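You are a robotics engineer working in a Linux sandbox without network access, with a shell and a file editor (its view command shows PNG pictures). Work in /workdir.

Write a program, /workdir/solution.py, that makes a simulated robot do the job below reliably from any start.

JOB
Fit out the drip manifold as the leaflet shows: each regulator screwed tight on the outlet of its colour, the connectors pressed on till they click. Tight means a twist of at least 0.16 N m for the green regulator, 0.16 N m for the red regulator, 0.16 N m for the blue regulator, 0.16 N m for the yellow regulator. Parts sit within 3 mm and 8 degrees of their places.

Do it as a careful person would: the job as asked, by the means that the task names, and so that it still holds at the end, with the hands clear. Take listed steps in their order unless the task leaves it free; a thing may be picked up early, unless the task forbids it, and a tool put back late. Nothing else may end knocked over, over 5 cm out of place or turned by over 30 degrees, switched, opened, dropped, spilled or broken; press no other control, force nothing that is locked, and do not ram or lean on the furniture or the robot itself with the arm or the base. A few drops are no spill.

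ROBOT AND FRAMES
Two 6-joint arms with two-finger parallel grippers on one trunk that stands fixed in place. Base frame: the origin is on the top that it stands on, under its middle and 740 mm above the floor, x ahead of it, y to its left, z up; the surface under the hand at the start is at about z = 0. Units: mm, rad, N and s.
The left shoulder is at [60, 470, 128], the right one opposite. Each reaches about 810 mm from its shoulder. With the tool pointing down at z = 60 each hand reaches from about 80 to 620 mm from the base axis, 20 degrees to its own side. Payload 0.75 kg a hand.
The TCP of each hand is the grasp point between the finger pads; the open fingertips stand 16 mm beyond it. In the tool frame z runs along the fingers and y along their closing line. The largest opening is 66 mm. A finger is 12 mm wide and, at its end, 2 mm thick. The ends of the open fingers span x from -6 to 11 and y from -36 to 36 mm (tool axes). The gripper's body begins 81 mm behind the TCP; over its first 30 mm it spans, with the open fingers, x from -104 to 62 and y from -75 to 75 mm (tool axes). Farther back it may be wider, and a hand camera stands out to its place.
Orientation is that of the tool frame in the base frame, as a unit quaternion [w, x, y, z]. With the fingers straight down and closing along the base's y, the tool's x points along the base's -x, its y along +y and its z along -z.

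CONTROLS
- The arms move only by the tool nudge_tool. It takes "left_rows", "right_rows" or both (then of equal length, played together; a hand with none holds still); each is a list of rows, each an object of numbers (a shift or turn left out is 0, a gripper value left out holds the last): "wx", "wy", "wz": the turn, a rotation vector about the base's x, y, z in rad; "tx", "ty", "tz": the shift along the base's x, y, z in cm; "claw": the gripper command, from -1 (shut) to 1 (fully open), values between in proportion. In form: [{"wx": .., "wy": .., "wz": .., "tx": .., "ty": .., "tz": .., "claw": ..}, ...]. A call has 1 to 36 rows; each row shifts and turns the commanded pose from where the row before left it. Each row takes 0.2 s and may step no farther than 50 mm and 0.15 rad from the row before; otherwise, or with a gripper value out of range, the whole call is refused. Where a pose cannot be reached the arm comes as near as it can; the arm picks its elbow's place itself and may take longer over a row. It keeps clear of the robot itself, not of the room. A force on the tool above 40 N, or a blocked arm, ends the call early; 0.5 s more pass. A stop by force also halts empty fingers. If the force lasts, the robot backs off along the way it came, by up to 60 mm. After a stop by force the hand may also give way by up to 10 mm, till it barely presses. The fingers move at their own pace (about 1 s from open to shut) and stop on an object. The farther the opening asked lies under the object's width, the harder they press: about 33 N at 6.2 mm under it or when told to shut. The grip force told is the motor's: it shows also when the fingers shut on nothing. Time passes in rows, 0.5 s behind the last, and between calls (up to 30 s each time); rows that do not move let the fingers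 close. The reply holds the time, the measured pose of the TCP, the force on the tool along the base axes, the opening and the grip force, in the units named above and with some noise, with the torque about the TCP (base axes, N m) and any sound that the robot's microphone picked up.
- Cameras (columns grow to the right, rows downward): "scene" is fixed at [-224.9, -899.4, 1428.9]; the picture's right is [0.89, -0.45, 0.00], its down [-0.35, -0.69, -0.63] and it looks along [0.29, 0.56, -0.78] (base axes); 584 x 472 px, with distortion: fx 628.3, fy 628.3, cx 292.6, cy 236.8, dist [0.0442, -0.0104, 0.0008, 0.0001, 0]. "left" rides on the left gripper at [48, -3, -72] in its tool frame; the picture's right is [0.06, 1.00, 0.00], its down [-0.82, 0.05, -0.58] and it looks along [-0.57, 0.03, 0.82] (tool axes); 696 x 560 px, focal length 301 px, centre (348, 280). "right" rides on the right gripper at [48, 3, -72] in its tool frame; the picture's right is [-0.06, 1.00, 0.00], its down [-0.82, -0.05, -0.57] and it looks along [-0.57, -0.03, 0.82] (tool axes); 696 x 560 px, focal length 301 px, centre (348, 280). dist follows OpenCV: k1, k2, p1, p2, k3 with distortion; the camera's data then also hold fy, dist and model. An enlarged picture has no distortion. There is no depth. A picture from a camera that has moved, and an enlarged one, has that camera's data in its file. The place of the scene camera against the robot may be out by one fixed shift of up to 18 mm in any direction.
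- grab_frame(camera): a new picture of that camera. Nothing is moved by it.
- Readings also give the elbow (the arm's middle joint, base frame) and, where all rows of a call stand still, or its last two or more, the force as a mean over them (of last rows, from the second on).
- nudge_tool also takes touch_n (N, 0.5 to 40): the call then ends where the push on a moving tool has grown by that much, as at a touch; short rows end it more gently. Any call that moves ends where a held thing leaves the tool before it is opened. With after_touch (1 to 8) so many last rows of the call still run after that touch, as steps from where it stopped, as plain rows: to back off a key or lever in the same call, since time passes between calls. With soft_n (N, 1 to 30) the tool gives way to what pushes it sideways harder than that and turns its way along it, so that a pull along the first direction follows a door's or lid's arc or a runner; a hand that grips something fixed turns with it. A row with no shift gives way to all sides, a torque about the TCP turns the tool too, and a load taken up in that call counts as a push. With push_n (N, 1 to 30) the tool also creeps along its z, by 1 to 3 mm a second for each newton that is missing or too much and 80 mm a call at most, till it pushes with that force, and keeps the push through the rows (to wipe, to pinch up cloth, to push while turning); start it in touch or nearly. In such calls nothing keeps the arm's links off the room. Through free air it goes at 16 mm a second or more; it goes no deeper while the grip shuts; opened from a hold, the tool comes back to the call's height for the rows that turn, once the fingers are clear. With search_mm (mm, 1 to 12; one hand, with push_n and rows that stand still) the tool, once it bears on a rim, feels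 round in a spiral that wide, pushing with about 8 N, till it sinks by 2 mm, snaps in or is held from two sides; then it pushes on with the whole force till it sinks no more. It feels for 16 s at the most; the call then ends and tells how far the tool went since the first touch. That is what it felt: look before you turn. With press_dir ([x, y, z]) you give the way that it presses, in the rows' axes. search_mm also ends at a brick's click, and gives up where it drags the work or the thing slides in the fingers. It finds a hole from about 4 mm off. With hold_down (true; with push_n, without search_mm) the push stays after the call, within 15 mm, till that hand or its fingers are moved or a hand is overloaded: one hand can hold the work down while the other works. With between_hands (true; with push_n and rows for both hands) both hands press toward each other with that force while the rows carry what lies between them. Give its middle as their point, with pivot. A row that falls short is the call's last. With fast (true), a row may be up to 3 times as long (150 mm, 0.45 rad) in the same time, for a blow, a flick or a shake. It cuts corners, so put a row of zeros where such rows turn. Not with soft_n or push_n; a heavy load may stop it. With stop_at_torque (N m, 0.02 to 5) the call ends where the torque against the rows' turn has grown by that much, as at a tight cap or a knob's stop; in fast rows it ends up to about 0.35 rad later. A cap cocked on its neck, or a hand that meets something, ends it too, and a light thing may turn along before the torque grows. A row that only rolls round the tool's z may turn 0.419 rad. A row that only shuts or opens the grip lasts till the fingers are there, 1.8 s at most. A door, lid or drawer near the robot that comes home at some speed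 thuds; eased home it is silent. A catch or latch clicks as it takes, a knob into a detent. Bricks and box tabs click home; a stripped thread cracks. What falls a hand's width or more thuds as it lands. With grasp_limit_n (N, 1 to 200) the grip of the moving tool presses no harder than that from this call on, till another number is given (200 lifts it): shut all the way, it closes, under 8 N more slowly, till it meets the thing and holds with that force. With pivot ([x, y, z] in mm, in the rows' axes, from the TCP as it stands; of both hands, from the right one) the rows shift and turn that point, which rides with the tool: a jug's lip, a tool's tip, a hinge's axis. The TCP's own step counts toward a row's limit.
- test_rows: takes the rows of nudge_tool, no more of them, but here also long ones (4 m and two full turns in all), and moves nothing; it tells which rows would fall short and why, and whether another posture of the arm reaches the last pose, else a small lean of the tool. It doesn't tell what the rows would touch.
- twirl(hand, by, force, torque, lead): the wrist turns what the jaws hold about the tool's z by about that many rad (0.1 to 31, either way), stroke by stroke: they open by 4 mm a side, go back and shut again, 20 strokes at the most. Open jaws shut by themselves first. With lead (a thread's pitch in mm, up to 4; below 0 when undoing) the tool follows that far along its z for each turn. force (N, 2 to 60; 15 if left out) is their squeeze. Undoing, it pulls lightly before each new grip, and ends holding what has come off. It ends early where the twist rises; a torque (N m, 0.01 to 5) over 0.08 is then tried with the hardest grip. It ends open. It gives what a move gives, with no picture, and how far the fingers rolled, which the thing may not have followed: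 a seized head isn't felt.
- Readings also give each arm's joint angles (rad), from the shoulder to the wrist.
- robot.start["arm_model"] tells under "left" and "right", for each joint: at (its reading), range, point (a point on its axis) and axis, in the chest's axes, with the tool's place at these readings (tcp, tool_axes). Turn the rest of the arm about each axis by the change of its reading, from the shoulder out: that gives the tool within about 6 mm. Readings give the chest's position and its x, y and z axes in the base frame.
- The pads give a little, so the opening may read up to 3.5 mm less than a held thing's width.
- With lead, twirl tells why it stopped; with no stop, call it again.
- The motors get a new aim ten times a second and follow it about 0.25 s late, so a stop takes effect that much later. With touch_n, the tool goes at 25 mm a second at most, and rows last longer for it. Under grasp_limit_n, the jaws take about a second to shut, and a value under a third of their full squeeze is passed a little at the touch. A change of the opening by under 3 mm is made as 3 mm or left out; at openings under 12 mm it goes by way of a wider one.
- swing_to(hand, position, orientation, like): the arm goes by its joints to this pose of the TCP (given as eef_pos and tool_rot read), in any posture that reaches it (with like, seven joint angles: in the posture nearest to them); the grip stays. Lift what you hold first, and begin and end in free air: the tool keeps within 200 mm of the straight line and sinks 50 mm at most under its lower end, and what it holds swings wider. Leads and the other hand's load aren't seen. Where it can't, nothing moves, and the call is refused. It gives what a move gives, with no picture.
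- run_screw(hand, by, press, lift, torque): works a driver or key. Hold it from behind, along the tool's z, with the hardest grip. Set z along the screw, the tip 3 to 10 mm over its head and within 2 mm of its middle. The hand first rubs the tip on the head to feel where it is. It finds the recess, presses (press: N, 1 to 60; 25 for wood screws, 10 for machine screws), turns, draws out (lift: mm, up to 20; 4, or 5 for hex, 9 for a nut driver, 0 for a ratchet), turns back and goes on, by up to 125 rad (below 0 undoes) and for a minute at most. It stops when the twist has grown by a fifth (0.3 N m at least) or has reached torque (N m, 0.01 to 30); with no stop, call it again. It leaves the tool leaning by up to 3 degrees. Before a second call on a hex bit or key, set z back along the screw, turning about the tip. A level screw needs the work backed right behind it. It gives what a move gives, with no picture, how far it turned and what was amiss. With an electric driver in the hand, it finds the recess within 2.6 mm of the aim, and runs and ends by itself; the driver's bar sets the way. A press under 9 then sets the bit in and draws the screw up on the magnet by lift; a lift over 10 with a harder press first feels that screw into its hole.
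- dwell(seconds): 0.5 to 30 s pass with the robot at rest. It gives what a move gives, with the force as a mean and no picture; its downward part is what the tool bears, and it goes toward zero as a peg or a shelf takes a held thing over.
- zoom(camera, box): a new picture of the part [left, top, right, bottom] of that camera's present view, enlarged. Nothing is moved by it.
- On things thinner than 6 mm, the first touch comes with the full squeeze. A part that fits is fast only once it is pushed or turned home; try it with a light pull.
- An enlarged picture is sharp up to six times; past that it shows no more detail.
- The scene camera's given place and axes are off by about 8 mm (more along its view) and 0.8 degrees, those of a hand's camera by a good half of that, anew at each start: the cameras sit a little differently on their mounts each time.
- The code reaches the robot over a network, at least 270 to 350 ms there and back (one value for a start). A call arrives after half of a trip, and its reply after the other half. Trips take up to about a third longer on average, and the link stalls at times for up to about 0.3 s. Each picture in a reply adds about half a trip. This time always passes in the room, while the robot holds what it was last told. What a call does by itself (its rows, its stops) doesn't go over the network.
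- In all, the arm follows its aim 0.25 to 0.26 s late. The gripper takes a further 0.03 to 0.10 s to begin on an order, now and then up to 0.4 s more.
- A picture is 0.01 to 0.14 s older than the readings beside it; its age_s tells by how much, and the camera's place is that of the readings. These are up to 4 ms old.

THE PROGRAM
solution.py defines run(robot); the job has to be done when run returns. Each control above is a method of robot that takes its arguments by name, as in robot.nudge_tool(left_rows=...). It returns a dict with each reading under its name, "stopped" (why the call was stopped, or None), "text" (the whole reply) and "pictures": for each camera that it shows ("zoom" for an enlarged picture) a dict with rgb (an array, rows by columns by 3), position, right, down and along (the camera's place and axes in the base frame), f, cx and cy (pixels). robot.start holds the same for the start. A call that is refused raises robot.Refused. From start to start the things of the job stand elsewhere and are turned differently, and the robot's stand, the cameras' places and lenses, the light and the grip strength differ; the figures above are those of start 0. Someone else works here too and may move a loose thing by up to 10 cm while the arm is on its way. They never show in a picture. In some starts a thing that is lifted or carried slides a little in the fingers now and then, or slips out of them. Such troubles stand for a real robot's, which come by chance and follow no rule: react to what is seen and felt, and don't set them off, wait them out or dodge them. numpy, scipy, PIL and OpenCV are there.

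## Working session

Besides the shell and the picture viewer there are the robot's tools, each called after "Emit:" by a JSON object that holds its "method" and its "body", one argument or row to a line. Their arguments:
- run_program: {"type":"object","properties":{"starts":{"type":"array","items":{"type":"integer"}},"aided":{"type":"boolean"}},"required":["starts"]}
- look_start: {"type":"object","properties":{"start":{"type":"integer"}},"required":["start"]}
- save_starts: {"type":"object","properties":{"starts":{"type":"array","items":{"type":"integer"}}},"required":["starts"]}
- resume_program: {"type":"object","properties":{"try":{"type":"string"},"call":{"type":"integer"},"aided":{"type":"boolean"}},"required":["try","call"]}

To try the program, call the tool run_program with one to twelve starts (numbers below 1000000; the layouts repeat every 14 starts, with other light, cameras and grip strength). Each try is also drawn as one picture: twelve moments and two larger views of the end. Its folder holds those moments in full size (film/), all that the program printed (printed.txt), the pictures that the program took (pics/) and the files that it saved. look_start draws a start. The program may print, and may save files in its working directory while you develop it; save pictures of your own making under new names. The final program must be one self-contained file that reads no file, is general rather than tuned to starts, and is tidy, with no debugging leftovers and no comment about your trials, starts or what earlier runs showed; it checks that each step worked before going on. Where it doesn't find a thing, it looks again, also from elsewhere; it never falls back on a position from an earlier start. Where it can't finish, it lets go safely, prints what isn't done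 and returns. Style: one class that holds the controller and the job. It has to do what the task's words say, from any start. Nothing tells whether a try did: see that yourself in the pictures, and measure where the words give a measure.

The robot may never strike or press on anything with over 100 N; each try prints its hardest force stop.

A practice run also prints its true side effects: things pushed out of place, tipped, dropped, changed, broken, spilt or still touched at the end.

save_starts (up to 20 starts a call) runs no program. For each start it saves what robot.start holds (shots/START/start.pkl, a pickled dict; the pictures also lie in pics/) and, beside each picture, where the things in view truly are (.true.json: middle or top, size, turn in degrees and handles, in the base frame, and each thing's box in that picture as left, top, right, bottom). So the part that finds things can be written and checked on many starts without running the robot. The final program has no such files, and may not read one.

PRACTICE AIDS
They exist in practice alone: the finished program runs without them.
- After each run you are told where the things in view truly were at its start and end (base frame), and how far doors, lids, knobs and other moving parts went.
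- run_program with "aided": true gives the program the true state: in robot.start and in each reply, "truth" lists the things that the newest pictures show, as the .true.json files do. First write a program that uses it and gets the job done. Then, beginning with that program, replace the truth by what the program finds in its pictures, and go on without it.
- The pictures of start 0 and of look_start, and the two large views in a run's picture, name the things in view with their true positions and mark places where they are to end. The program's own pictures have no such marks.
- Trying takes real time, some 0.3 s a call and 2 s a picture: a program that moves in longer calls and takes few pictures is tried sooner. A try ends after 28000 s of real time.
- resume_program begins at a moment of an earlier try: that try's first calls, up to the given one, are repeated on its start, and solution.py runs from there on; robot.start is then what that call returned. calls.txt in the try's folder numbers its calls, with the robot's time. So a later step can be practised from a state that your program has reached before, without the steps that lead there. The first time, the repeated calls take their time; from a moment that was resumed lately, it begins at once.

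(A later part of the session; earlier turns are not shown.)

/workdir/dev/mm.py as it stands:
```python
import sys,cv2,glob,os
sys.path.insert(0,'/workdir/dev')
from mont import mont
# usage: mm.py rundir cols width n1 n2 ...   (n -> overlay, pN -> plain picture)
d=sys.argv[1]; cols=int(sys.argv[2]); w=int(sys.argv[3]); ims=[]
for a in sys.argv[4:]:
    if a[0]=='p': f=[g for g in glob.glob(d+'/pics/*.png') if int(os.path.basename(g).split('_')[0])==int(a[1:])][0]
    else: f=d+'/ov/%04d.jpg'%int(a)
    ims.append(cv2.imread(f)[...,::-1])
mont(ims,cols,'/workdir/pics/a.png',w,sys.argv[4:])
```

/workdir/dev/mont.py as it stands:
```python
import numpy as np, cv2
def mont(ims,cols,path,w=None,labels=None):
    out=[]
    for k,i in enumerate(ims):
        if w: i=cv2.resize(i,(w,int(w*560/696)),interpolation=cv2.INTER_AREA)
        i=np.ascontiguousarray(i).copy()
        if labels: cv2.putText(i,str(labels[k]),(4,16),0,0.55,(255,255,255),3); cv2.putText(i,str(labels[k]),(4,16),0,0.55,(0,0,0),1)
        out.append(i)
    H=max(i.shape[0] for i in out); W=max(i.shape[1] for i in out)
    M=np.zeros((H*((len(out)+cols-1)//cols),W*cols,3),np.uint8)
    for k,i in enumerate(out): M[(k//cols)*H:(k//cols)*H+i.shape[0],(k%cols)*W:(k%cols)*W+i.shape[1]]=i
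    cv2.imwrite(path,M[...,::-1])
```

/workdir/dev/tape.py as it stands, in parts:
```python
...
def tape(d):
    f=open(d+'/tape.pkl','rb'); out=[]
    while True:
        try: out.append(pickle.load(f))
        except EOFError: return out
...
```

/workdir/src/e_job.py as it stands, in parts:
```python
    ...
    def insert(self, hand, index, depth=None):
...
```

```bash
cd /workdir; python3 dev/tape.py runs/007_start0 left | cut -c1-190 | sed -n 1,75p
```

```text
  2 dc   99.0  -99.0   99.0    0.7  -95.2   99.0 | dq   99.0  -99.0   99.0   -0.4  -85.1   99.0 | e   -1.2  -17.8   12.7    1.1  -10.1    1.0 | tau  0.17 -0.15  1.34  0.03  1.08  0.00
  4 dc  -36.0  -99.0   99.0    7.8  -99.0  -99.0 | dq  -36.8  -99.0   99.0   13.2  -99.0  -99.0 | e   -0.4   -7.2    8.6   -4.3   -6.6   -0.7 | tau -0.02  0.03  1.08 -0.03  0.66  0.02
  6 dc   99.0   99.0  -99.0  -14.5   57.7   99.0 | dq   99.0   99.0  -99.0  -26.6   53.0   99.0 | e   -4.0   12.2  -11.2    7.8   -2.0   -0.6 | tau  0.20 -0.20 -1.40  0.10 -0.93  0.02
  8 dc   15.9  -99.0   99.0   14.7   99.0  -99.0 | dq   18.2  -99.0   99.0   12.6   99.0  -99.0 | e   -6.3   -9.7    5.6    9.9   -0.7  -13.1 | tau  0.09  0.32  1.19  0.06  0.74  0.03
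 10 dc  -99.0  -99.0   99.0    1.9  -99.0  -99.0 | dq  -99.0  -99.0   99.0   15.0  -99.0  -99.0 | e    6.1    0.4   16.1   -3.2  -13.1    2.8 | tau -0.07  0.03  0.98 -0.04  0.44 -0.02
 26 dc   99.0   99.0  -99.0   42.5  -43.3   99.0 | dq   99.0   99.0  -99.0   36.6  -47.9   99.0 | e    0.3   16.6   -7.5    2.7   -8.5   -2.5 | tau -0.16 -0.18 -0.94 -0.01 -0.63  0.01
 28 dc  -99.0   99.0  -99.0    5.6  -29.8   -4.3 | dq  -99.0   99.0  -99.0    5.8  -36.0   -7.8 | e    1.4   15.2  -12.5    2.5   -2.4    1.0 | tau  0.12  0.18 -0.73  0.12 -0.73  0.00
 30 dc  -57.5   99.0  -99.0   -2.2   84.2  -99.0 | dq  -57.5   99.0  -99.0    7.7   81.8  -99.0 | e    1.5   13.3  -13.3   -7.4   -0.0   -6.1 | tau -0.26 -0.24 -1.13 -0.09 -0.72  0.00
 32 dc   99.0  -99.0   99.0   -4.8  -99.0   99.0 | dq   99.0  -99.0   99.0  -21.9  -99.0   99.0 | e   -4.4   -0.8    2.6    9.7  -13.7   -6.9 | tau  0.37  0.32  1.56  0.15  0.74  0.01
 33 dc   -1.1   11.8   52.5   13.0  -83.4    1.7 | dq    2.0   -2.0   56.0    5.4  -83.2   10.2 | e   -7.5   13.0   -0.9   17.3  -13.9  -15.4 | tau  0.15 -0.10  0.98  0.14  0.61  0.03
 35 dc   -6.9   42.8   32.1   11.6  -69.0  -13.6 | dq   -4.5   28.6   35.6    7.0  -68.8   -3.8 | e   -9.9   27.2   -4.4   21.9  -14.2  -25.3 | tau  0.04  0.43  0.31  0.07 -0.11  0.03
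 36 dc   -2.3   13.6   -2.9    3.6   -0.3   -8.2 | dq   -5.2   14.1    0.6    8.7   -4.9  -13.2 | e   -7.0   26.6   -8.0   16.8   -9.6  -20.3 | tau -0.10  0.39  0.17 -0.02 -0.08  0.02
 38 dc    1.0   23.5   14.6   -1.9  -38.4   -1.7 | dq   -0.4   25.6    6.8    0.4  -30.5   -2.3 | e   -5.6   24.6   -0.1   14.5  -17.6  -19.7 | tau -0.08  0.59  0.49 -0.06 -0.11  0.00
 39 dc    1.4    8.8   15.7   -2.3  -26.7    0.8 | dq    2.2    7.5   17.0   -2.2  -23.6    4.0 | e   -6.3   25.8   -1.4   14.4  -20.6  -22.9 | tau  0.15  0.45  0.49  0.04 -0.02 -0.02
 40 dc   -0.7    0.8   -0.8   -0.4   -3.0   -2.8 | dq    0.4   -0.2    6.9   -0.1  -15.6   -1.8 | e   -7.4   26.8   -9.2   14.1   -8.0  -23.9 | tau  0.13  0.25  0.07  0.03 -0.16 -0.02
 41 dc   -1.0    0.8   -7.7   -0.6   12.6   -0.6 | dq    0.9    2.0   -1.4   -1.6   12.1   -5.0 | e   -9.4   25.7  -15.5   15.1   -7.5  -19.4 | tau -0.19 -0.13 -1.03 -0.09 -0.51 -0.02
 42 dc   -2.0   -1.1   -6.3    1.3    0.4    4.1 | dq   -0.8    1.6   -6.7   -0.4    0.5    6.8 | e  -10.6   23.0  -15.1   16.9   -7.6  -22.1 | tau  0.21 -0.06 -0.94  0.06 -0.46 -0.03
 43 dc    0.0    0.0    0.0    0.0   -0.0    0.0 | dq    0.1    0.2   -1.5   -0.0    1.4   -4.3 | e  -10.7   22.8  -13.6   16.9   -9.0  -17.9 | tau -0.14 -0.12 -0.94 -0.04 -0.65 -0.02
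 44 dc    0.1  -49.7  -36.9   -1.3   86.8    2.1 | dq   -2.3  -33.8  -31.5    2.4   80.3   -0.1 | e   -8.2    6.9  -19.0   13.3   -2.5  -15.7 | tau -0.13 -0.56 -0.22 -0.11  0.25 -0.01
 46 dc   -0.1  -99.0  -99.0   -2.1   99.0    5.6 | dq   -0.8  -99.0  -99.0   -0.3   99.0    4.0 | e   -7.6   -3.6  -10.8   11.5    1.3  -14.2 | tau  0.09 -0.41  0.08  0.02  0.42 -0.03
 47 dc   99.0   99.0  -99.0   45.9   99.0  -99.0 | dq   99.0   99.0  -99.0   50.7   99.0  -99.0 | e   -3.1   22.7  -31.0    6.7   12.4   -9.0 | tau -0.22 -0.65 -1.83  0.09 -1.07  0.01
 49 dc    6.1   20.5   26.9   -9.0  -44.4    3.9 | dq    1.4   26.7    8.6    0.4  -35.1   -4.5 | e    1.5   16.5  -12.7   -2.7    3.2   -0.5 | tau -0.17  0.58 -0.04 -0.12 -0.37  0.02
 50 dc    4.7   -5.9   18.4   -9.4   -9.6    8.9 | dq    4.5   -0.5    7.3   -8.2   -5.6    7.0 | e    1.7   11.1   -1.6   -3.9   -0.8    1.4 | tau -0.18  0.30  0.37 -0.09  0.16  0.00
 51 dc    0.2   -5.4   11.1   -1.2   -4.0    1.9 | dq    1.1    1.6   13.4   -2.4    0.0    0.6 | e    0.8    4.1   -3.8   -2.7   -4.8    2.7 | tau -0.30  0.60  0.69 -0.24  0.14 -0.02
 52 dc   -0.9   -7.0   -2.2    1.1   -4.0    1.3 | dq   -0.3   -1.2    5.4   -2.2   -8.5    9.4 | e    0.2   -1.7  -11.5    0.6   -0.3   -5.5 | tau  0.15 -0.16 -0.00  0.10  0.04 -0.02
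 53 dc   -0.6   -5.6   -7.9    3.5    4.6   -8.2 | dq    0.2    0.6   -2.3   -0.1    2.0   -5.6 | e   -0.7   -7.9  -17.1    4.2    2.3   -8.1 | tau  0.36 -1.19 -0.82  0.22 -0.07 -0.02
 55 dc   -1.6   -1.3   10.5    4.6  -18.0   -4.0 | dq   -0.6   -2.0    2.5    8.3  -16.6   -2.8 | e   -1.6   -7.2   -9.2    0.5    0.9   -9.3 | tau -0.02 -0.18  1.04 -0.02  0.85 -0.01
 56 dc   -0.9    0.7    7.7   -3.7   -1.2   -1.3 | dq   -1.0    0.3    5.4   -2.1   -2.3   -1.1 | e   -1.6   -6.8   -6.9   -1.1    2.0   -9.5 | tau  0.15  0.03  0.99 -0.01  0.77  0.00
 57 dc    0.0    0.5    2.1   -1.6    1.1   -0.2 | dq    0.2    0.1    1.4   -2.2    1.9   -1.4 | e   -1.7   -6.4   -6.1   -0.5    1.2   -8.3 | tau  0.04 -0.03  1.34 -0.09  1.01 -0.01
 59 dc    0.2    2.4    9.8    0.6  -11.2    1.1 | dq   -0.3   -0.0   16.3    0.3  -16.3   -0.0 | e   -1.2   -3.9  -12.6   -0.2    6.2   -7.1 | tau -0.26  0.18  1.36 -0.23  0.87  0.01
 60 dc    0.5    5.6    4.8    0.4   -9.4    0.5 | dq    0.1   -2.9    9.2   -0.1  -13.5   -0.9 | e   -0.8    4.5  -17.0    0.2   10.4   -5.7 | tau  0.33  0.46  1.21  0.01  0.65 -0.06
 61 dc    0.4    9.5   -1.3    0.5    0.0    1.1 | dq    0.4    1.7   -2.1   -1.1    1.9    2.7 | e   -0.7   12.3  -16.3    1.8    8.5   -7.3 | tau  0.02  0.35  0.29 -0.07  0.00 -0.01
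 62 dc    0.1    8.0    1.0    1.6   -2.4   -1.6 | dq    0.2   -1.2    2.9   -0.6   -4.5   -0.0 | e   -0.8   21.6  -18.1    4.0   10.6   -8.8 | tau  0.45  1.40  1.29  0.11  0.25 -0.03
 63 dc   -0.1    9.6   -1.4    2.2    1.2   -1.6 | dq   -1.7    9.4   -1.2    0.8    2.0   -2.2 | e    0.7   21.8  -18.4    5.4    9.9   -8.3 | tau -0.02  0.39  0.02 -0.05 -0.19 -0.03
 64 dc    1.6    3.0    8.8    1.5  -12.5   -0.1 | dq    1.3    5.5    3.6    0.2   -9.0   -1.7 | e    1.0   19.4  -13.1    6.7    6.3   -6.7 | tau  0.46  0.93  0.47  0.15 -0.18 -0.03
 65 dc    0.3    0.3   13.3    1.5  -14.4    1.0 | dq   -1.1    6.0    4.2    2.6   -6.4    1.5 | e    2.4   13.6   -4.0    5.5   -1.6   -7.2 | tau  1.03  0.58  0.40  0.51 -0.05  0.02
 66 dc    1.4   -2.5   17.6   -1.1  -19.6   -1.0 | dq   -0.2    0.1   13.2   -0.3  -15.8   -3.6 | e    4.0   11.0    0.4    4.8   -5.5   -4.6 | tau  0.27  0.90  0.62  0.09 -0.02  0.01
 67 dc    1.6   -1.1    8.5   -0.7   -9.4    2.3 | dq    0.9   -2.5    9.0   -1.1  -12.2    2.2 | e    4.7   12.4   -0.1    5.2   -2.7   -4.5 | tau  0.72  4.89  3.62  0.18  0.27  0.01
 68 dc    0.0    0.0   -0.0    0.0    0.0   -0.0 | dq    6.0   -1.1    0.9    2.9  -14.7   -9.5 | e   -1.3   13.6   -1.0    2.3   12.0    5.0 | tau -0.12  3.21  3.67 -0.14  1.32  0.03
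 69 dc    0.1  -17.6  -51.3   -0.7   68.8    3.7 | dq    0.3   -1.4  -25.7    0.3   65.3   11.1 | e   -1.6   -2.6  -26.6    1.3   15.4   -2.5 | tau  0.09 -0.40 -0.17  0.05  0.14  0.04
 70 dc   -0.4  -13.7  -29.0   -0.8    4.3   -7.6 | dq   -0.3   -4.4  -33.7    0.0   15.3   -9.5 | e   -1.7  -11.9  -21.9    0.5    4.5   -0.6 | tau  0.43 -0.84 -0.03  0.23  0.44  0.02
 72 dc    0.1   -5.5  -34.7   -0.3   40.2    2.1 | dq    1.0   -5.0  -36.7   -1.8   35.8    5.3 | e   -2.6  -12.5  -19.9    2.0    8.8   -3.9 | tau  0.31 -1.15 -0.39  0.10  0.34 -0.02
 73 dc  -99.0  -99.0   99.0  -35.4   99.0  -99.0 | dq  -99.0  -99.0   99.0  -21.5   99.0  -99.0 | e   10.2   -2.1   16.2  -11.9  -10.3    6.9 | tau  0.12 -0.15  0.70  0.05  0.66  0.01
100 dc   99.0   99.0  -99.0  -14.7  -99.0   99.0 | dq   99.0   99.0  -99.0  -43.8  -99.0   99.0 | e  -11.6   17.3  -22.8   17.1   -0.5  -14.2 | tau -0.23 -0.35 -1.25 -0.05 -0.79  0.00
101 dc   -9.2   63.6   99.0   18.1  -99.0  -11.0 | dq  -10.3   64.5   86.5   15.8  -99.0  -10.1 | e  -10.5   16.4   -9.4   19.4   -3.8  -15.2 | tau  0.17  0.35  0.24  0.08 -0.04 -0.00
103 dc    1.6   29.3   32.3   -2.1  -52.2    3.8 | dq   -0.6   29.9   32.2    1.7  -54.2    5.9 | e   -8.2   15.8   -9.4   15.6   -1.7  -17.2 | tau -0.23  0.88  0.48 -0.15 -0.11 -0.03
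105 dc    2.0   16.7   13.1   -3.1  -28.2   -2.2 | dq    0.1   12.7   16.7    0.8  -31.4    0.6 | e   -6.3   19.8  -12.9   11.8    1.5  -20.0 | tau -0.19  0.18  0.03 -0.08 -0.12 -0.01
106 dc    2.0    8.9    0.3   -4.1   -5.6   -2.3 | dq    2.1   12.7    1.4   -6.1   -5.9   -0.1 | e   -6.4   16.0  -14.0   13.8    1.8  -22.1 | tau  0.09  0.18 -0.41 -0.02 -0.45  0.00
107 dc   -0.1   -4.0   -0.6    2.1    0.0   -2.2 | dq    0.2    0.4   -0.3    0.1    1.9    0.3 | e   -6.7   11.6  -14.4   15.8   -0.1  -24.5 | tau  0.17 -0.35 -1.00  0.02 -0.53 -0.05
108 dc   -0.4   -4.3   -0.4    2.1   -1.8   -2.5 | dq    0.5    0.9   -0.8    0.0    2.1   -7.7 | e   -7.6    6.5  -14.0   17.9   -4.0  -19.3 | tau  0.15 -0.48 -1.00  0.13 -0.45  0.01
109 dc   -0.8   -5.2    0.4    2.0   -4.1    5.3 | dq   -0.1    0.2   -2.2   -0.1   -0.0    2.4 | e   -8.3    1.1  -11.4   19.9   -8.1  -16.4 | tau  0.06 -0.28 -0.12  0.12 -0.01  0.02
110 dc   -0.7   -5.4    2.6    2.0   -4.0    2.9 | dq    0.1   -0.9    1.2   -0.1   -2.4    5.9 | e   -9.1   -3.4   -9.9   22.0   -9.7  -19.5 | tau -0.12 -0.24 -0.00 -0.02  0.01  0.00
111 dc    0.0    0.0    0.0    0.0   -0.0   -0.0 | dq   -0.7   -0.8    0.4    2.2   -1.6   -1.7 | e   -8.5   -2.6  -10.3   19.9   -8.1  -17.8 | tau  0.17 -0.35  0.13  0.15  0.16  0.04
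112 dc    0.1  -34.6  -30.5   -0.6   65.2    1.4 | dq    0.6  -18.3  -24.1   -0.6   56.3    1.3 | e   -8.9  -18.9  -16.8   19.9    0.9  -17.7 | tau  0.22 -1.25 -0.34  0.14  0.36  0.02
113 dc   -0.5  -16.2   -6.6    0.7    8.9   -1.2 | dq   -0.1  -15.2   -7.3    3.3    6.4   -0.7 | e   -9.3  -19.9  -16.1   17.2    3.4  -18.3 | tau  0.10 -1.22 -0.33  0.06  0.35 -0.00
115 dc   -0.1  -76.6  -99.0   -0.8   99.0    5.7 | dq   -1.2  -75.8  -99.0   -0.3   99.0   -1.3 | e   -8.3  -20.7  -13.3   16.7    3.6  -11.2 | tau  0.02 -1.06 -0.37  0.06  0.31 -0.00
116 dc  -99.0  -48.2   76.7   13.6   -1.2  -99.0 | dq  -99.0  -62.3   80.7   26.6   -9.9  -99.0 | e   -1.8   -6.6  -17.3    3.7   12.3  -12.6 | tau  0.13 -0.29  0.69 -0.01  0.79 -0.06
118 dc   12.5    3.0   56.8  -28.4  -63.8    4.0 | dq    6.9    0.2   51.4  -16.4  -54.8   -8.7 | e    3.7   -3.9  -11.8   -8.3    3.3    0.0 | tau -0.12 -0.32  1.14 -0.12  0.98  0.01
119 dc    5.6    4.3    3.4  -12.1   -8.3   13.6 | dq    8.1    0.6    1.1  -18.1   -3.7   11.0 | e    1.3   -0.2   -9.5   -2.4   -1.3    2.6 | tau  0.03  0.28  1.08 -0.05  0.59 -0.03
120 dc   -2.5    3.7    2.2    6.1   -4.7    2.7 | dq   -0.7    0.3   -0.3    4.5    0.4    0.6 | e   -0.6    3.2   -7.0   -0.9   -6.3    4.8 | tau  0.28  0.13  0.47  0.13  0.24 -0.02
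121 dc   -1.8    3.5    2.4    1.5   -5.0    2.1 | dq    0.0   -0.4    1.3   -0.3   -8.2    1.8 | e   -2.4    7.1   -5.9    1.0   -3.2    5.0 | tau -0.16  0.79  0.92 -0.07  0.26 -0.01
122 dc   -1.8    3.9    1.1    1.8    3.2    0.2 | dq    0.3   -1.0    4.5   -1.0   -2.0    4.3 | e   -4.5   11.9   -9.4    3.9    2.0    0.9 | tau  0.18  0.28  0.43  0.09  0.13 -0.03
124 dc   -2.0    9.5   13.2    3.0  -17.0   -3.3 | dq   -0.5    5.5   13.4   -0.6  -21.7    2.6 | e   -6.0   16.0   -9.6    7.4    6.8   -4.9 | tau -0.08  1.00  0.61 -0.00 -0.13 -0.01
125 dc   -1.5    4.1   -0.1    3.5    4.7   -5.8 | dq   -5.3    8.3    2.6   11.6    5.5   -5.8 | e   -2.2   11.8  -12.4   -0.8    5.9   -4.8 | tau -0.22 -0.39 -1.33 -0.01 -0.77 -0.00
126 dc    3.8   -4.4   -2.5   -8.0   -1.0   -0.0 | dq   -0.3    1.8   -2.9   -8.4    3.1   -0.5 | e    1.9    5.5  -12.0   -0.4    1.8   -4.4 | tau -0.01 -0.07 -0.59 -0.07 -0.43 -0.04
127 dc    4.1   -6.2    0.3    0.3   -4.1    0.5 | dq    4.4   -0.5   -1.7   -1.4   -3.4   -1.4 | e    1.6   -0.1  -10.1    1.3    1.1   -2.5 | tau  0.01 -0.26 -0.01 -0.03  0.03 -0.05
128 dc   -0.3   -5.7    1.9    1.7   -0.6    1.9 | dq    2.1   -0.3    0.5    1.1   -2.0   -0.2 | e   -0.7   -5.6   -8.7    2.0    2.5   -0.4 | tau  0.39 -0.10  0.45  0.15  0.39 -0.00
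130 dc    2.5   -1.7   16.0  -22.5  -23.3   11.8 | dq    0.1    0.1    9.6  -14.6  -20.9    8.4 | e    1.7   -7.4   -2.4   -5.8    0.1    3.0 | tau  0.13  1.59  2.30 -0.07  0.88  0.01
131 dc    2.4    0.5   12.7   -7.8  -11.0    3.9 | dq    3.1   -4.3   10.6   -4.2  -11.1   -0.3 | e    1.0   -2.5   -0.2   -9.4    0.1    7.2 | tau -0.56  2.26  2.47 -0.36  0.70  0.01
132 dc   -0.7    5.9    4.4   -3.6   -3.3    4.3 | dq    4.7   -1.1    7.4  -12.1   -6.4   15.3 | e   -4.4    4.6   -3.2   -1.0    3.2   -3.8 | tau -0.35  1.23  1.39 -0.20  0.47  0.02
133 dc   -5.4    8.4    0.3    8.3   -1.5  -10.8 | dq   -4.5    1.1    3.8    6.2    1.1  -10.0 | e   -5.3   11.8   -6.6    1.2    0.6   -4.6 | tau -0.46  0.29 -0.32 -0.13 -0.29  0.00
134 dc   -0.9    8.6   -0.1    2.2   -7.3   -0.7 | dq    0.1    7.4    1.6    1.5   -3.5   -0.5 | e   -6.2   13.0   -8.4    1.9   -3.1   -4.9 | tau  0.09  0.80  0.18  0.12 -0.33  0.03
135 dc   -0.9    2.0    0.7    0.8   -6.9   -0.2 | dq    0.8    3.0   -1.0   -1.0   -0.3    1.0 | e   -7.9   12.1   -6.7    3.7   -9.7   -6.1 | tau -0.48  1.21 -1.17 -0.16 -1.45 -0.01
136 dc    0.0    0.0   -0.0   -0.0    0.0    0.0 | dq   -5.2    2.2    4.5    3.6  -16.2   -2.4 | e   -2.7    9.9  -11.2    0.1    6.5   -3.7 | tau -0.01  0.12 -0.51  0.05 -0.36 -0.01
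137 dc    0.1  -18.3  -55.7    0.3   74.0   -1.6 | dq   -0.0   -0.4  -46.6   -0.7   74.7    0.1 | e   -2.6   -8.0  -20.3    1.2    5.7   -5.4 | tau -0.30 -0.99 -0.60 -0.12  0.08 -0.01
```

```bash
cd /workdir; sed -n '/checkpoint survey/,/checkpoint strainer/p' runs/007_start0/printed.txt | cut -c1-170
```

```text
[31 42] checkpoint survey
[32 45]     glide l [-125.08    5.94 -119.07] -> [-2.41 -0.52  1.27] [-1.18 -0.47  0.52] F [4.0, -1.8, 1.0] 
[33 46]     glide l [ -2.41  -0.52 -17.69] -> [ 0.35 -0.56 -3.35] [ 0.08  0.67 -0.06] F [3.0, -1.8, -0.5] 
[34 46]   fit left str0.83 str0.85 reg0.79 reg0.82 reg0.80 fin0.97 cpu 0.18
[35 48]     glide l [  0.14   0.32 -21.71] -> [ 0.26 -0.03 -3.56] [ 0.22  0.57 -0.22] F [0.1, 0.2, 1.7] 
[36 50]     glide l [ 0.26 -0.03 -3.56] -> [ 0.26 -0.24  1.02] [ 0.2  -0.13 -0.04] F [-0.5, 0.1, 1.3] 
[37 50]   fit left str0.94 str0.98 reg0.70 reg0.45 fin1.00 cpu 0.12
[38 52]     glide l [  0.36  -0.17 -11.07] -> [-1.13  0.86 -1.35] [ 0.03 -0.18 -0.09] F [0.0, -0.3, 2.3] 
[39 53]     glide l [-1.13  0.86 -6.55] -> [ 0.89 -0.29 -0.02] [-0.09 -0.16 -0.13] F [0.7, 0.0, 1.7] 
[40 54]     glide l [ 0.89 -0.29 -0.02] -> [0.52 0.1  1.57] [ 0.21  0.25 -0.  ] F [0.0, 0.5, 1.2] 
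[41 55]     glide l [0.52 0.1  1.57] -> [ 2.2  -1.13  1.86] [-0.28 -0.29  0.39] F [-2.7, 1.4, 0.1] 
[42 56]     glide l [ 2.2  -1.13  1.86] -> [0.17 0.04 0.75] [-0.14 -0.06 -0.03] F [-1.9, 2.3, 0.2] 
[43 58] gap 15.1 8.7 miss [0.01 0.13 0.46] ]
right_elbow: [-34.9, -517.9, 414.9]
left joints allow a turn about the tool's z of: [4.712, -1.396]
chest position: [0.1, -0.0, 127.9]
chest axes: [[1.0, 0.0, 0.0], [0.0, 1.0, 0.0], [0.0, 0.0, 1.0]]
[43 58] in hand before [ 2.89  0.06 36.54] [ -0.08   0.11 -57.3 ]
[44 60]     glide l [ 0.  0. 25.] -> [ 1.3  -1.37  6.53] [-0.41 -0.75 -0.19] F [0.2, -0.8, -2.3] 
[45 60]   fit left str0.77 str0.92 reg0.31 cpu 0.12
[45 60] in hand after [ 1.84  0.17 36.64] [  2.67  -0.32 -57.24] gap 15.1
[46 62]     glide l [ 0.    0.   86.77] -> [-3.52  2.51  1.65] [ 0.07  0.06 -0.18] F [1.2, -0.8, -1.6] 
[47 65]     glide l [ -14.47 -206.62    1.65] -> [ 0.64 -2.93 -5.4 ] [ 0.63 -0.3  -0.15] F [-3.2, 4.9, -2.0] 
[48 65]   fit left str0.71 man0.97 man0.87 man0.94 cpu 0.14
[48 65] in hand [ 1.85  0.31 36.63] [  2.73  -0.61 -57.23] miss [  0.93  -2.69 -27.78]
[49 68]     glide l [  0.71  -2.97 -17.76] -> [-1.67  2.09 -2.76] [ 0.45 -0.37  0.19] F [-1.0, 1.2, 1.3] 
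[50 69]     glide l [-1.67  2.09 -2.76] -> [-0.91  1.76 -0.76] [ 0.13 -0.    0.1 ] F [0.0, -0.8, 0.6] 
[51 70]     glide l [-0.91  1.76 -0.76] -> [ 0.87 -0.97  3.94] [-0.68 -0.34  0.15] F [0.1, -1.6, 1.6] 
[52 71]     glide l [ 0.87 -0.97  3.94] -> [ 0.17 -0.97  5.01] [-0.56 -0.11 -0.41] F [0.5, -0.3, -0.2] 
[53 72]     glide l [ 0.17 -0.97  5.01] -> [ 0.14 -0.79  4.61] [-0.56 -0.11 -0.08] F [0.5, 0.6, -2.5] 
[54 72]   fit left str0.61 man0.93 man0.92 man1.00 cpu 0.16
[54 72] in hand [ 1.83  0.31 36.71] [  2.75  -0.63 -57.23] miss [ 0.48 -1.35 -5.45]
[55 74]     glide l [ 0.44 -0.99 -2.44] -> [ 0.15  2.02 -2.67] [ 0.46  0.04 -0.05] F [2.2, -4.2, -0.1] 
[56 75]     glide l [ 0.15  2.02 -2.67] -> [-0.12  0.8  -0.87] [ 0.23  0.03 -0.03] F [2.1, -3.2, 0.1] 
[57 76]     glide l [-0.12  0.8  -0.87] -> [ 0.    0.02 -0.38] [0.   0.03 0.1 ] F [2.7, -4.8, 0.2] 
[58 76]   fit left str0.60 man1.00 man0.89 man1.00 cpu 0.13
[58 76] lined up: miss [-0.25  0.1  -3.17]
[59 78]     glide l [-0.21  0.08 -4.  ] -> [ 0.07 -0.75  0.79] [0.04 0.05 0.03] F [2.0, -4.8, 0.7] 
[60 79]     glide l [ 0.07 -0.75 -4.  ] -> [-0.1  -0.43 -2.6 ] [0.39 0.27 0.04] F [2.3, -3.0, 1.2] 
[61 81]     glide l [-0.1  -0.43 -4.02] -> [-0.19 -0.32 -3.81] [ 0.27  0.27 -0.07] F [0.2, -0.3, 0.9] 
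[62 82]     glide l [-0.19 -0.32 -4.02] -> [-0.3  -0.23 -3.72] [ 0.39  0.39 -0.07] F [1.6, -1.0, 3.2] 
[63 83]     glide l [-0.3  -0.23 -4.02] -> [-0.75 -0.63 -0.05] [-0.08  0.05 -0.03] F [-0.5, 0.7, 0.9] 
[64 84]     glide l [-0.75 -0.63 -4.  ] -> [-0.67  0.38 -0.37] [-0.07  0.04  0.1 ] F [0.7, 0.7, 2.3] 
[65 86]     glide l [-0.67  0.38 -4.  ] -> [-0.77  0.45 -0.  ] [-0.18 -0.2  -0.1 ] F [2.1, 0.9, 1.5] 
[66 87]     glide l [-0.77  0.45 -3.99] -> [-0.67  0.1  -0.09] [-0.06 -0.1   0.07] F [0.7, 0.0, 2.1] 
[67 88]     glide l [-0.67  0.1  -1.98] -> [-0.59  0.19 -0.48] [ 0.17  0.13 -0.03] F [2.6, -1.4, 10.9] 
[67 88] inserted True [ 0.68 -0.3   1.97]
[69 91]     glide l [ 0.    0.   23.29] -> [ 3.51 -5.13 15.  ] [-1.88 -1.19 -0.44] F [0.3, 0.0, -1.1] 
[70 92]     glide l [ 3.51 -5.13 15.  ] -> [ 0.54 -0.36  3.1 ] [-0.72 -0.51  0.14] F [1.7, -1.2, -1.9] 
[71 92]   fit left str0.86 man1.00 man0.83 man1.00 fin1.00 cpu 0.10
[71 92] RESULT [-0.54 -1.06  1.72] [-0.02  0.01  1.  ] 0.8636364
[71 92] checkpoint strainer
```

```bash
cd /workdir; sed -n '/checkpoint collar/,$p' runs/007_start0/printed.txt | cut -c1-150 | grep -v '^[a-z]' | tail -32; python3 dev/tape.py runs/007_start0 left | tail -14 | cut -c1-190; python3 - <<'E'
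import sys; sys.path.insert(0,'/workdir/dev')
from tape import *
T=tape('/workdir/runs/009_start0')
print(T[-2][2]['text']); print(T[-2][2].keys()); print(T[5][2]['text'])
E
```

```text
[155 206] in hand [ 0.42  0.29 40.  ] [ -0.19  -0.34 -57.3 ] miss [  0.09  -1.58 -21.17]
[156 209]     glide l [  0.12  -1.89 -11.17] -> [-2.26  2.1  -4.34] [ 0.11  0.39 -0.  ] F [-0.2, 2.2, 0.7] 
[157 210]     glide l [-2.26  2.1  -4.34] -> [-0.81 -0.19  3.17] [-0.47  0.04  0.06] F [-0.1, -0.4, -1.1] 
[158 211]     glide l [-0.81 -0.19  3.17] -> [-0.31 -0.19  3.19] [-0.36 -0.07  0.06] F [0.7, -1.2, -1.8] 
[159 212]     glide l [-0.31 -0.19  3.19] -> [ 0.5  -0.97  2.9 ] [-0.59 -0.3   0.17] F [0.4, 0.5, -1.9] 
[160 213]     glide l [ 0.5  -0.97  2.9 ] -> [0.69 0.24 2.95] [-0.35 -0.41 -0.17] F [1.2, -2.0, -1.1] 
[161 213]   fit left reg0.80 man0.94 man0.98 man0.95 cpu 0.10
[161 213] in hand [ 0.43  0.26 39.98] [ -0.16  -0.31 -57.3 ] miss [ 0.89 -0.09 -7.09]
[162 215]     glide l [ 0.73  0.17 -4.09] -> [ 0.06  1.6  -0.78] [ 0.31  0.1  -0.24] F [2.6, -5.4, -0.5] 
[163 216]     glide l [ 0.06  1.6  -0.78] -> [0.61 0.19 1.1 ] [ 0.19  0.09 -0.09] F [2.1, -6.3, 0.5] 
[164 217]     glide l [0.61 0.19 1.1 ] -> [ 0.98 -0.73 -0.41] [-0.05 -0.03  0.33] F [0.1, 1.2, -2.3] 
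[165 218]     glide l [ 0.98 -0.73 -0.41] -> [-0.39 -0.27 -3.18] [ 0.29 -0.02 -0.02] F [-1.4, 2.0, -2.3] 
[166 219]     glide l [-0.39 -0.27 -3.18] -> [-1.22  0.81 -4.09] [ 0.52  0.09 -0.03] F [0.5, -1.7, -0.1] 
[167 219]   fit left col0.41 reg0.77 man0.94 man0.87 man0.97 cpu 0.15
[167 219] lined up: miss [-1.23  1.16 -7.06]
[168 221]     glide l [-1.2   0.83 -4.  ] -> [-0.51  0.8  -2.55] [ 0.25  0.39 -0.03] F [0.6, -0.8, 1.1] 
[169 222]     glide l [-0.51  0.8  -4.  ] -> [ 0.2  -0.6  -0.01] [-0.1   0.16 -0.  ] F [0.9, -1.4, 1.1] 
[170 224]     glide l [ 0.2 -0.6 -4. ] -> [ 0.24 -0.58 -1.6 ] [0.02 0.27 0.03] F [1.0, -1.5, 0.5] 
[171 225]     glide l [ 0.24 -0.58 -4.  ] -> [ 0.55 -0.02  0.08] [ 0.24 -0.09  0.07] F [-1.2, 2.1, -0.3] 
[172 226]     glide l [ 0.55 -0.02 -4.  ] -> [ 0.29 -0.02 -1.38] [ 0.12 -0.42 -0.03] F [-0.6, 0.2, 1.1] 
[173 228]     glide l [ 0.29 -0.02 -4.  ] -> [-1.4  -0.33 -0.44] [0.12 0.02 0.12] F [-0.1, -0.3, 1.5] 
[174 229]     glide l [-1.4  -0.33 -4.  ] -> [-0.5   0.12 -0.32] [-0.08  0.03 -0.31] F [-0.4, -0.5, 1.6] 
[175 230]     glide l [-0.5   0.12 -4.  ] -> [-0.09 -0.07 -0.14] [-0.2   0.14 -0.28] F [-0.5, 0.7, 5.4] 
[176 231]     glide l [-0.09 -0.07 -4.  ] -> [-0.08 -0.07 -3.9 ] [-0.08  0.13 -0.04] F [-0.2, 1.7, 13.9] 
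[177 233]     glide l [-0.08 -0.07 -4.  ] -> [-0.16 -0.16 -3.81] [0.38 0.35 0.1 ] F [-1.5, 3.1, 15.9] 
[178 234]     glide l [-0.16 -0.16 -4.  ] -> [-0.42  0.06 -2.76] [0.49 0.46 0.12] F [-2.5, 7.4, 16.6] 
[179 235]     glide l [-0.42  0.06 -4.  ] -> [-0.73  0.01 -2.59] [0.49 0.22 0.12] F [-2.2, 4.5, 17.3] 
[180 236]     glide l [-0.73  0.01 -4.  ] -> [-0.92  0.1  -0.6 ] [ 0.26 -0.    0.14] F [-1.7, 5.9, 18.2] 
[181 237]     glide l [-0.92  0.1  -2.07] -> [-1.02  0.2  -0.46] [ 0.03 -0.12  0.15] F [-0.4, 3.6, 18.0] 
[181 237] inserted False [ 0.93 -0.22  7.97]
[181 237] checkpoint regulator
[182 237]   fit left reg0.09 reg0.32 man0.89 man0.87 man0.94 man1.00 cpu 0.19
168 dc    2.8    2.2    9.8   -3.5   -4.7    2.5 | dq    4.3   -0.6    5.7   -7.3   -5.0    5.0 | e    1.2    6.0   -6.4   -0.4    2.0    1.3 | tau  0.07  0.45  0.52 -0.04  0.16 -0.00
169 dc   -1.5    3.6    7.8    3.8   -4.2   -2.5 | dq   -0.3    1.4   11.2    0.5   -5.4   -0.9 | e    0.0    8.2   -9.8    3.0    3.1   -0.3 | tau  0.03  0.35  0.61  0.06  0.21  0.02
170 dc   -1.2    4.2    6.9    3.4  -11.2   -1.7 | dq    0.3   -0.7    9.2   -0.6  -11.2   -0.1 | e   -1.5   13.2  -12.1    7.0    3.2   -1.9 | tau  0.06  0.08  0.47  0.03  0.24  0.01
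171 dc   -1.5    6.3    3.7    4.0   -7.2   -1.6 | dq   -1.9    3.2    8.7    7.4  -12.2   -3.7 | e   -1.0   16.2  -17.2    3.6    8.1    0.2 | tau -0.04 -0.00 -0.58  0.07 -0.38  0.01
172 dc    0.4    5.4    5.1   -3.4   -7.5    2.2 | dq   -2.4    5.3    0.6    4.2   -1.1   -1.3 | e    1.8   16.3  -12.7   -4.1    1.6    3.6 | tau -0.22  0.35  0.05 -0.05 -0.25  0.01
173 dc    2.8    1.7   10.8   -7.7  -14.4    3.5 | dq   -0.6    1.3    9.9   -6.8  -15.2   -2.1 | e    5.1   16.7  -11.8   -4.9    2.4    9.3 | tau -0.09  0.57  0.37 -0.11 -0.08 -0.03
174 dc    3.3    2.7    9.3   -0.8  -10.0    5.6 | dq    3.0    4.3    5.8   -2.1   -7.0   11.0 | e    5.4   15.1   -8.3   -3.6   -0.6    3.9 | tau -0.25  0.62  0.42 -0.18 -0.07 -0.03
175 dc    0.3    0.9   12.2    1.2  -14.2   -5.3 | dq    1.7    1.8   10.3   -2.7  -11.5    1.6 | e    4.0   14.2   -6.3    0.2   -3.3   -3.0 | tau -0.07  2.40  1.28 -0.05 -0.26  0.02
176 dc   -1.4    1.9   10.7    3.9  -14.2   -7.0 | dq   -0.4   -1.0    2.0    1.1   -2.6   -4.7 | e    3.0   17.1    2.3    3.1  -14.9   -5.3 | tau  0.28  6.15  3.42  0.08 -0.57 -0.00
177 dc   -1.0    3.1    8.7    2.9  -11.9   -2.3 | dq   -0.6   -6.1   10.3    0.8  -13.1   -3.2 | e    2.6   26.4    0.8    5.1  -13.8   -4.3 | tau  0.10  7.06  3.55 -0.01 -0.91 -0.05
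178 dc   -0.4    9.4   -1.4    2.1    0.7    0.9 | dq   -0.0    0.1    4.0   -0.7   -6.8   -0.2 | e    2.3   35.7   -4.6    7.9   -6.2   -3.2 | tau  0.55  7.52  2.80  0.25 -1.60  0.04
179 dc   -0.4   10.4   -2.7    2.7    3.8    1.1 | dq   -2.1    2.9    0.3    3.6   -1.0   -3.0 | e    4.0   43.1   -7.6    7.0   -1.4    0.8 | tau  0.01  7.69  3.54  0.03 -1.23  0.06
180 dc    1.6    8.6    0.1   -0.7    0.7    4.1 | dq   -0.9    6.9    0.8    1.5   -2.1   -1.5 | e    6.5   44.8   -8.3    4.8    1.4    6.4 | tau  0.54  8.15  3.57  0.12 -1.38  0.04
181 dc    2.5    2.6    2.9   -2.2   -1.7    5.6 | dq    0.1    4.7   -2.0   -0.3    1.7    0.1 | e    9.0   42.7   -3.3    2.9   -2.1   11.8 | tau  0.59  8.09  4.20  0.09 -0.85  0.02
t: 362.6
left_eef_pos: [275.5, 60.4, 116.6]
left_tool_rot: [0.001, 0.943, 0.333, -0.027]
left_contact_force: [0.1, -0.1, -0.2]
left_mean force: [-0.19, 0.04, -0.54]
left_ft_torque: [-0.06, 0.0, 0.02]
left_finger_gap: 53.6
left_finger_force: 0.1
left_joint angles: [1.063, 0.398, 0.0, 1.393, 0.054, 1.358, -1.412]
left_elbow: [142.9, 320.1, 381.0]
right_eef_pos: [221.0, -391.8, 234.9]
right_tool_rot: [-0.013, 0.007, 1.0, -0.025]
right_contact_force: [-0.1, 0.0, -0.2]
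right_mean force: [0.02, 0.1, -0.07]
right_ft_torque: [-0.01, 0.0, -0.01]
right_finger_gap: 42.8
right_finger_force: 0.1
right_joint angles: [0.489, -0.567, 0.0, 2.066, -0.033, 1.689, 0.497]
right_elbow: [-37.9, -522.0, 412.9]
chest position: [0.1, -0.0, 127.9]
chest axes: [[1.0, 0.0, 0.0], [0.0, 1.0, 0.0], [0.0, 0.0, 1.0]]
fingers rolled: 3.473
strokes: 3
stopped: the twist at the wrist rose to the torque asked for
dict_keys(['stopped', 'text', 't', 'left_eef_pos', 'left_tool_rot', 'left_contact_force', 'left_mean force', 'left_ft_torque', 'left_finger_gap', 'left_finger_force', 'left_joint angles', 'left_elbow', 'right_eef_pos', 'right_tool_rot', 'right_contact_force', 'right_mean force', 'right_ft_torque', 'right_finger_gap', 'right_finger_force', 'right_joint angles', 'right_elbow', 'chest position', 'chest axes', 'fingers rolled', 'strokes', 'pictures'])
t: 210.1
left_eef_pos: [275.1, 61.2, 148.6]
left_tool_rot: [-0.022, 0.02, 0.999, -0.012]
left_contact_force: [1.8, -2.9, 0.2]
left_ft_torque: [0.11, 0.12, -0.01]
left_finger_gap: 35.6
left_finger_force: 23.2
left_joint angles: [1.065, 0.374, 0.0, 1.325, 0.052, 1.447, 1.018]
left_elbow: [140.1, 326.2, 385.9]
right_eef_pos: [221.1, -391.7, 234.8]
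right_tool_rot: [-0.013, 0.007, 1.0, -0.025]
right_contact_force: [1.3, 0.4, -0.2]
right_ft_torque: [0.02, 0.03, -0.01]
right_finger_gap: 42.8
right_finger_force: 0.2
right_joint angles: [0.489, -0.567, 0.0, 2.066, -0.033, 1.689, 0.499]
right_elbow: [-37.9, -522.0, 412.9]
left joints allow a turn about the tool's z of: [4.014, -1.92]
chest position: [0.1, -0.0, 127.9]
chest axes: [[1.0, 0.0, 0.0], [0.0, 1.0, 0.0], [0.0, 0.0, 1.0]]
```

```bash
cd /workdir; ls runs/007_start0/pics | grep png | tr '\n' ' '; python3 dev/mm.py runs/007_start0 2 696 p34 58 p25 161
```

```text
000_left.png 000_right.png 000_scene.png 003_left.png 006_left.png 008_left.png 010_left.png 014_right.png 017_right.png 019_right.png 022_right.png 024_right.png 027_right.png 029_right.png 033_left.png 035_left.png 038_left.png 041_left.png 045_zoom.png 055_zoom.png 059_zoom.png 066_zoom.png 071_zoom.png 086_zoom.png 093_right.png 095_zoom.png 102_zoom.png 108_zoom.png 110_zoom.png 112_zoom.png 118_zoom.png 124_left.png 126_zoom.png 138_zoom.png 141_zoom.png 148_zoom.png 155_zoom.png 166_zoom.png 171_left.png 173_zoom.png 181_zoom.png 184_zoom.png 191_zoom.png 197_zoom.png 214_left.png Traceback (most recent call last):
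  File "/workdir/dev/mm.py", line 7, in <module>
    if a[0]=='p': f=[g for g in glob.glob(d+'/pics/*.png') if int(os.path.basename(g).split('_')[0])==int(a[1:])][0]
                    ~~~~~~~~~~~~~~~~~~~~~~~~~~~~~~~~~~~~~~~~~~~~~~~~~~~~~~~~~~~~~~~~~~~~~~~~~~~~~~~~~~~~~~~~~~~~~^^^
IndexError: list index out of range
```

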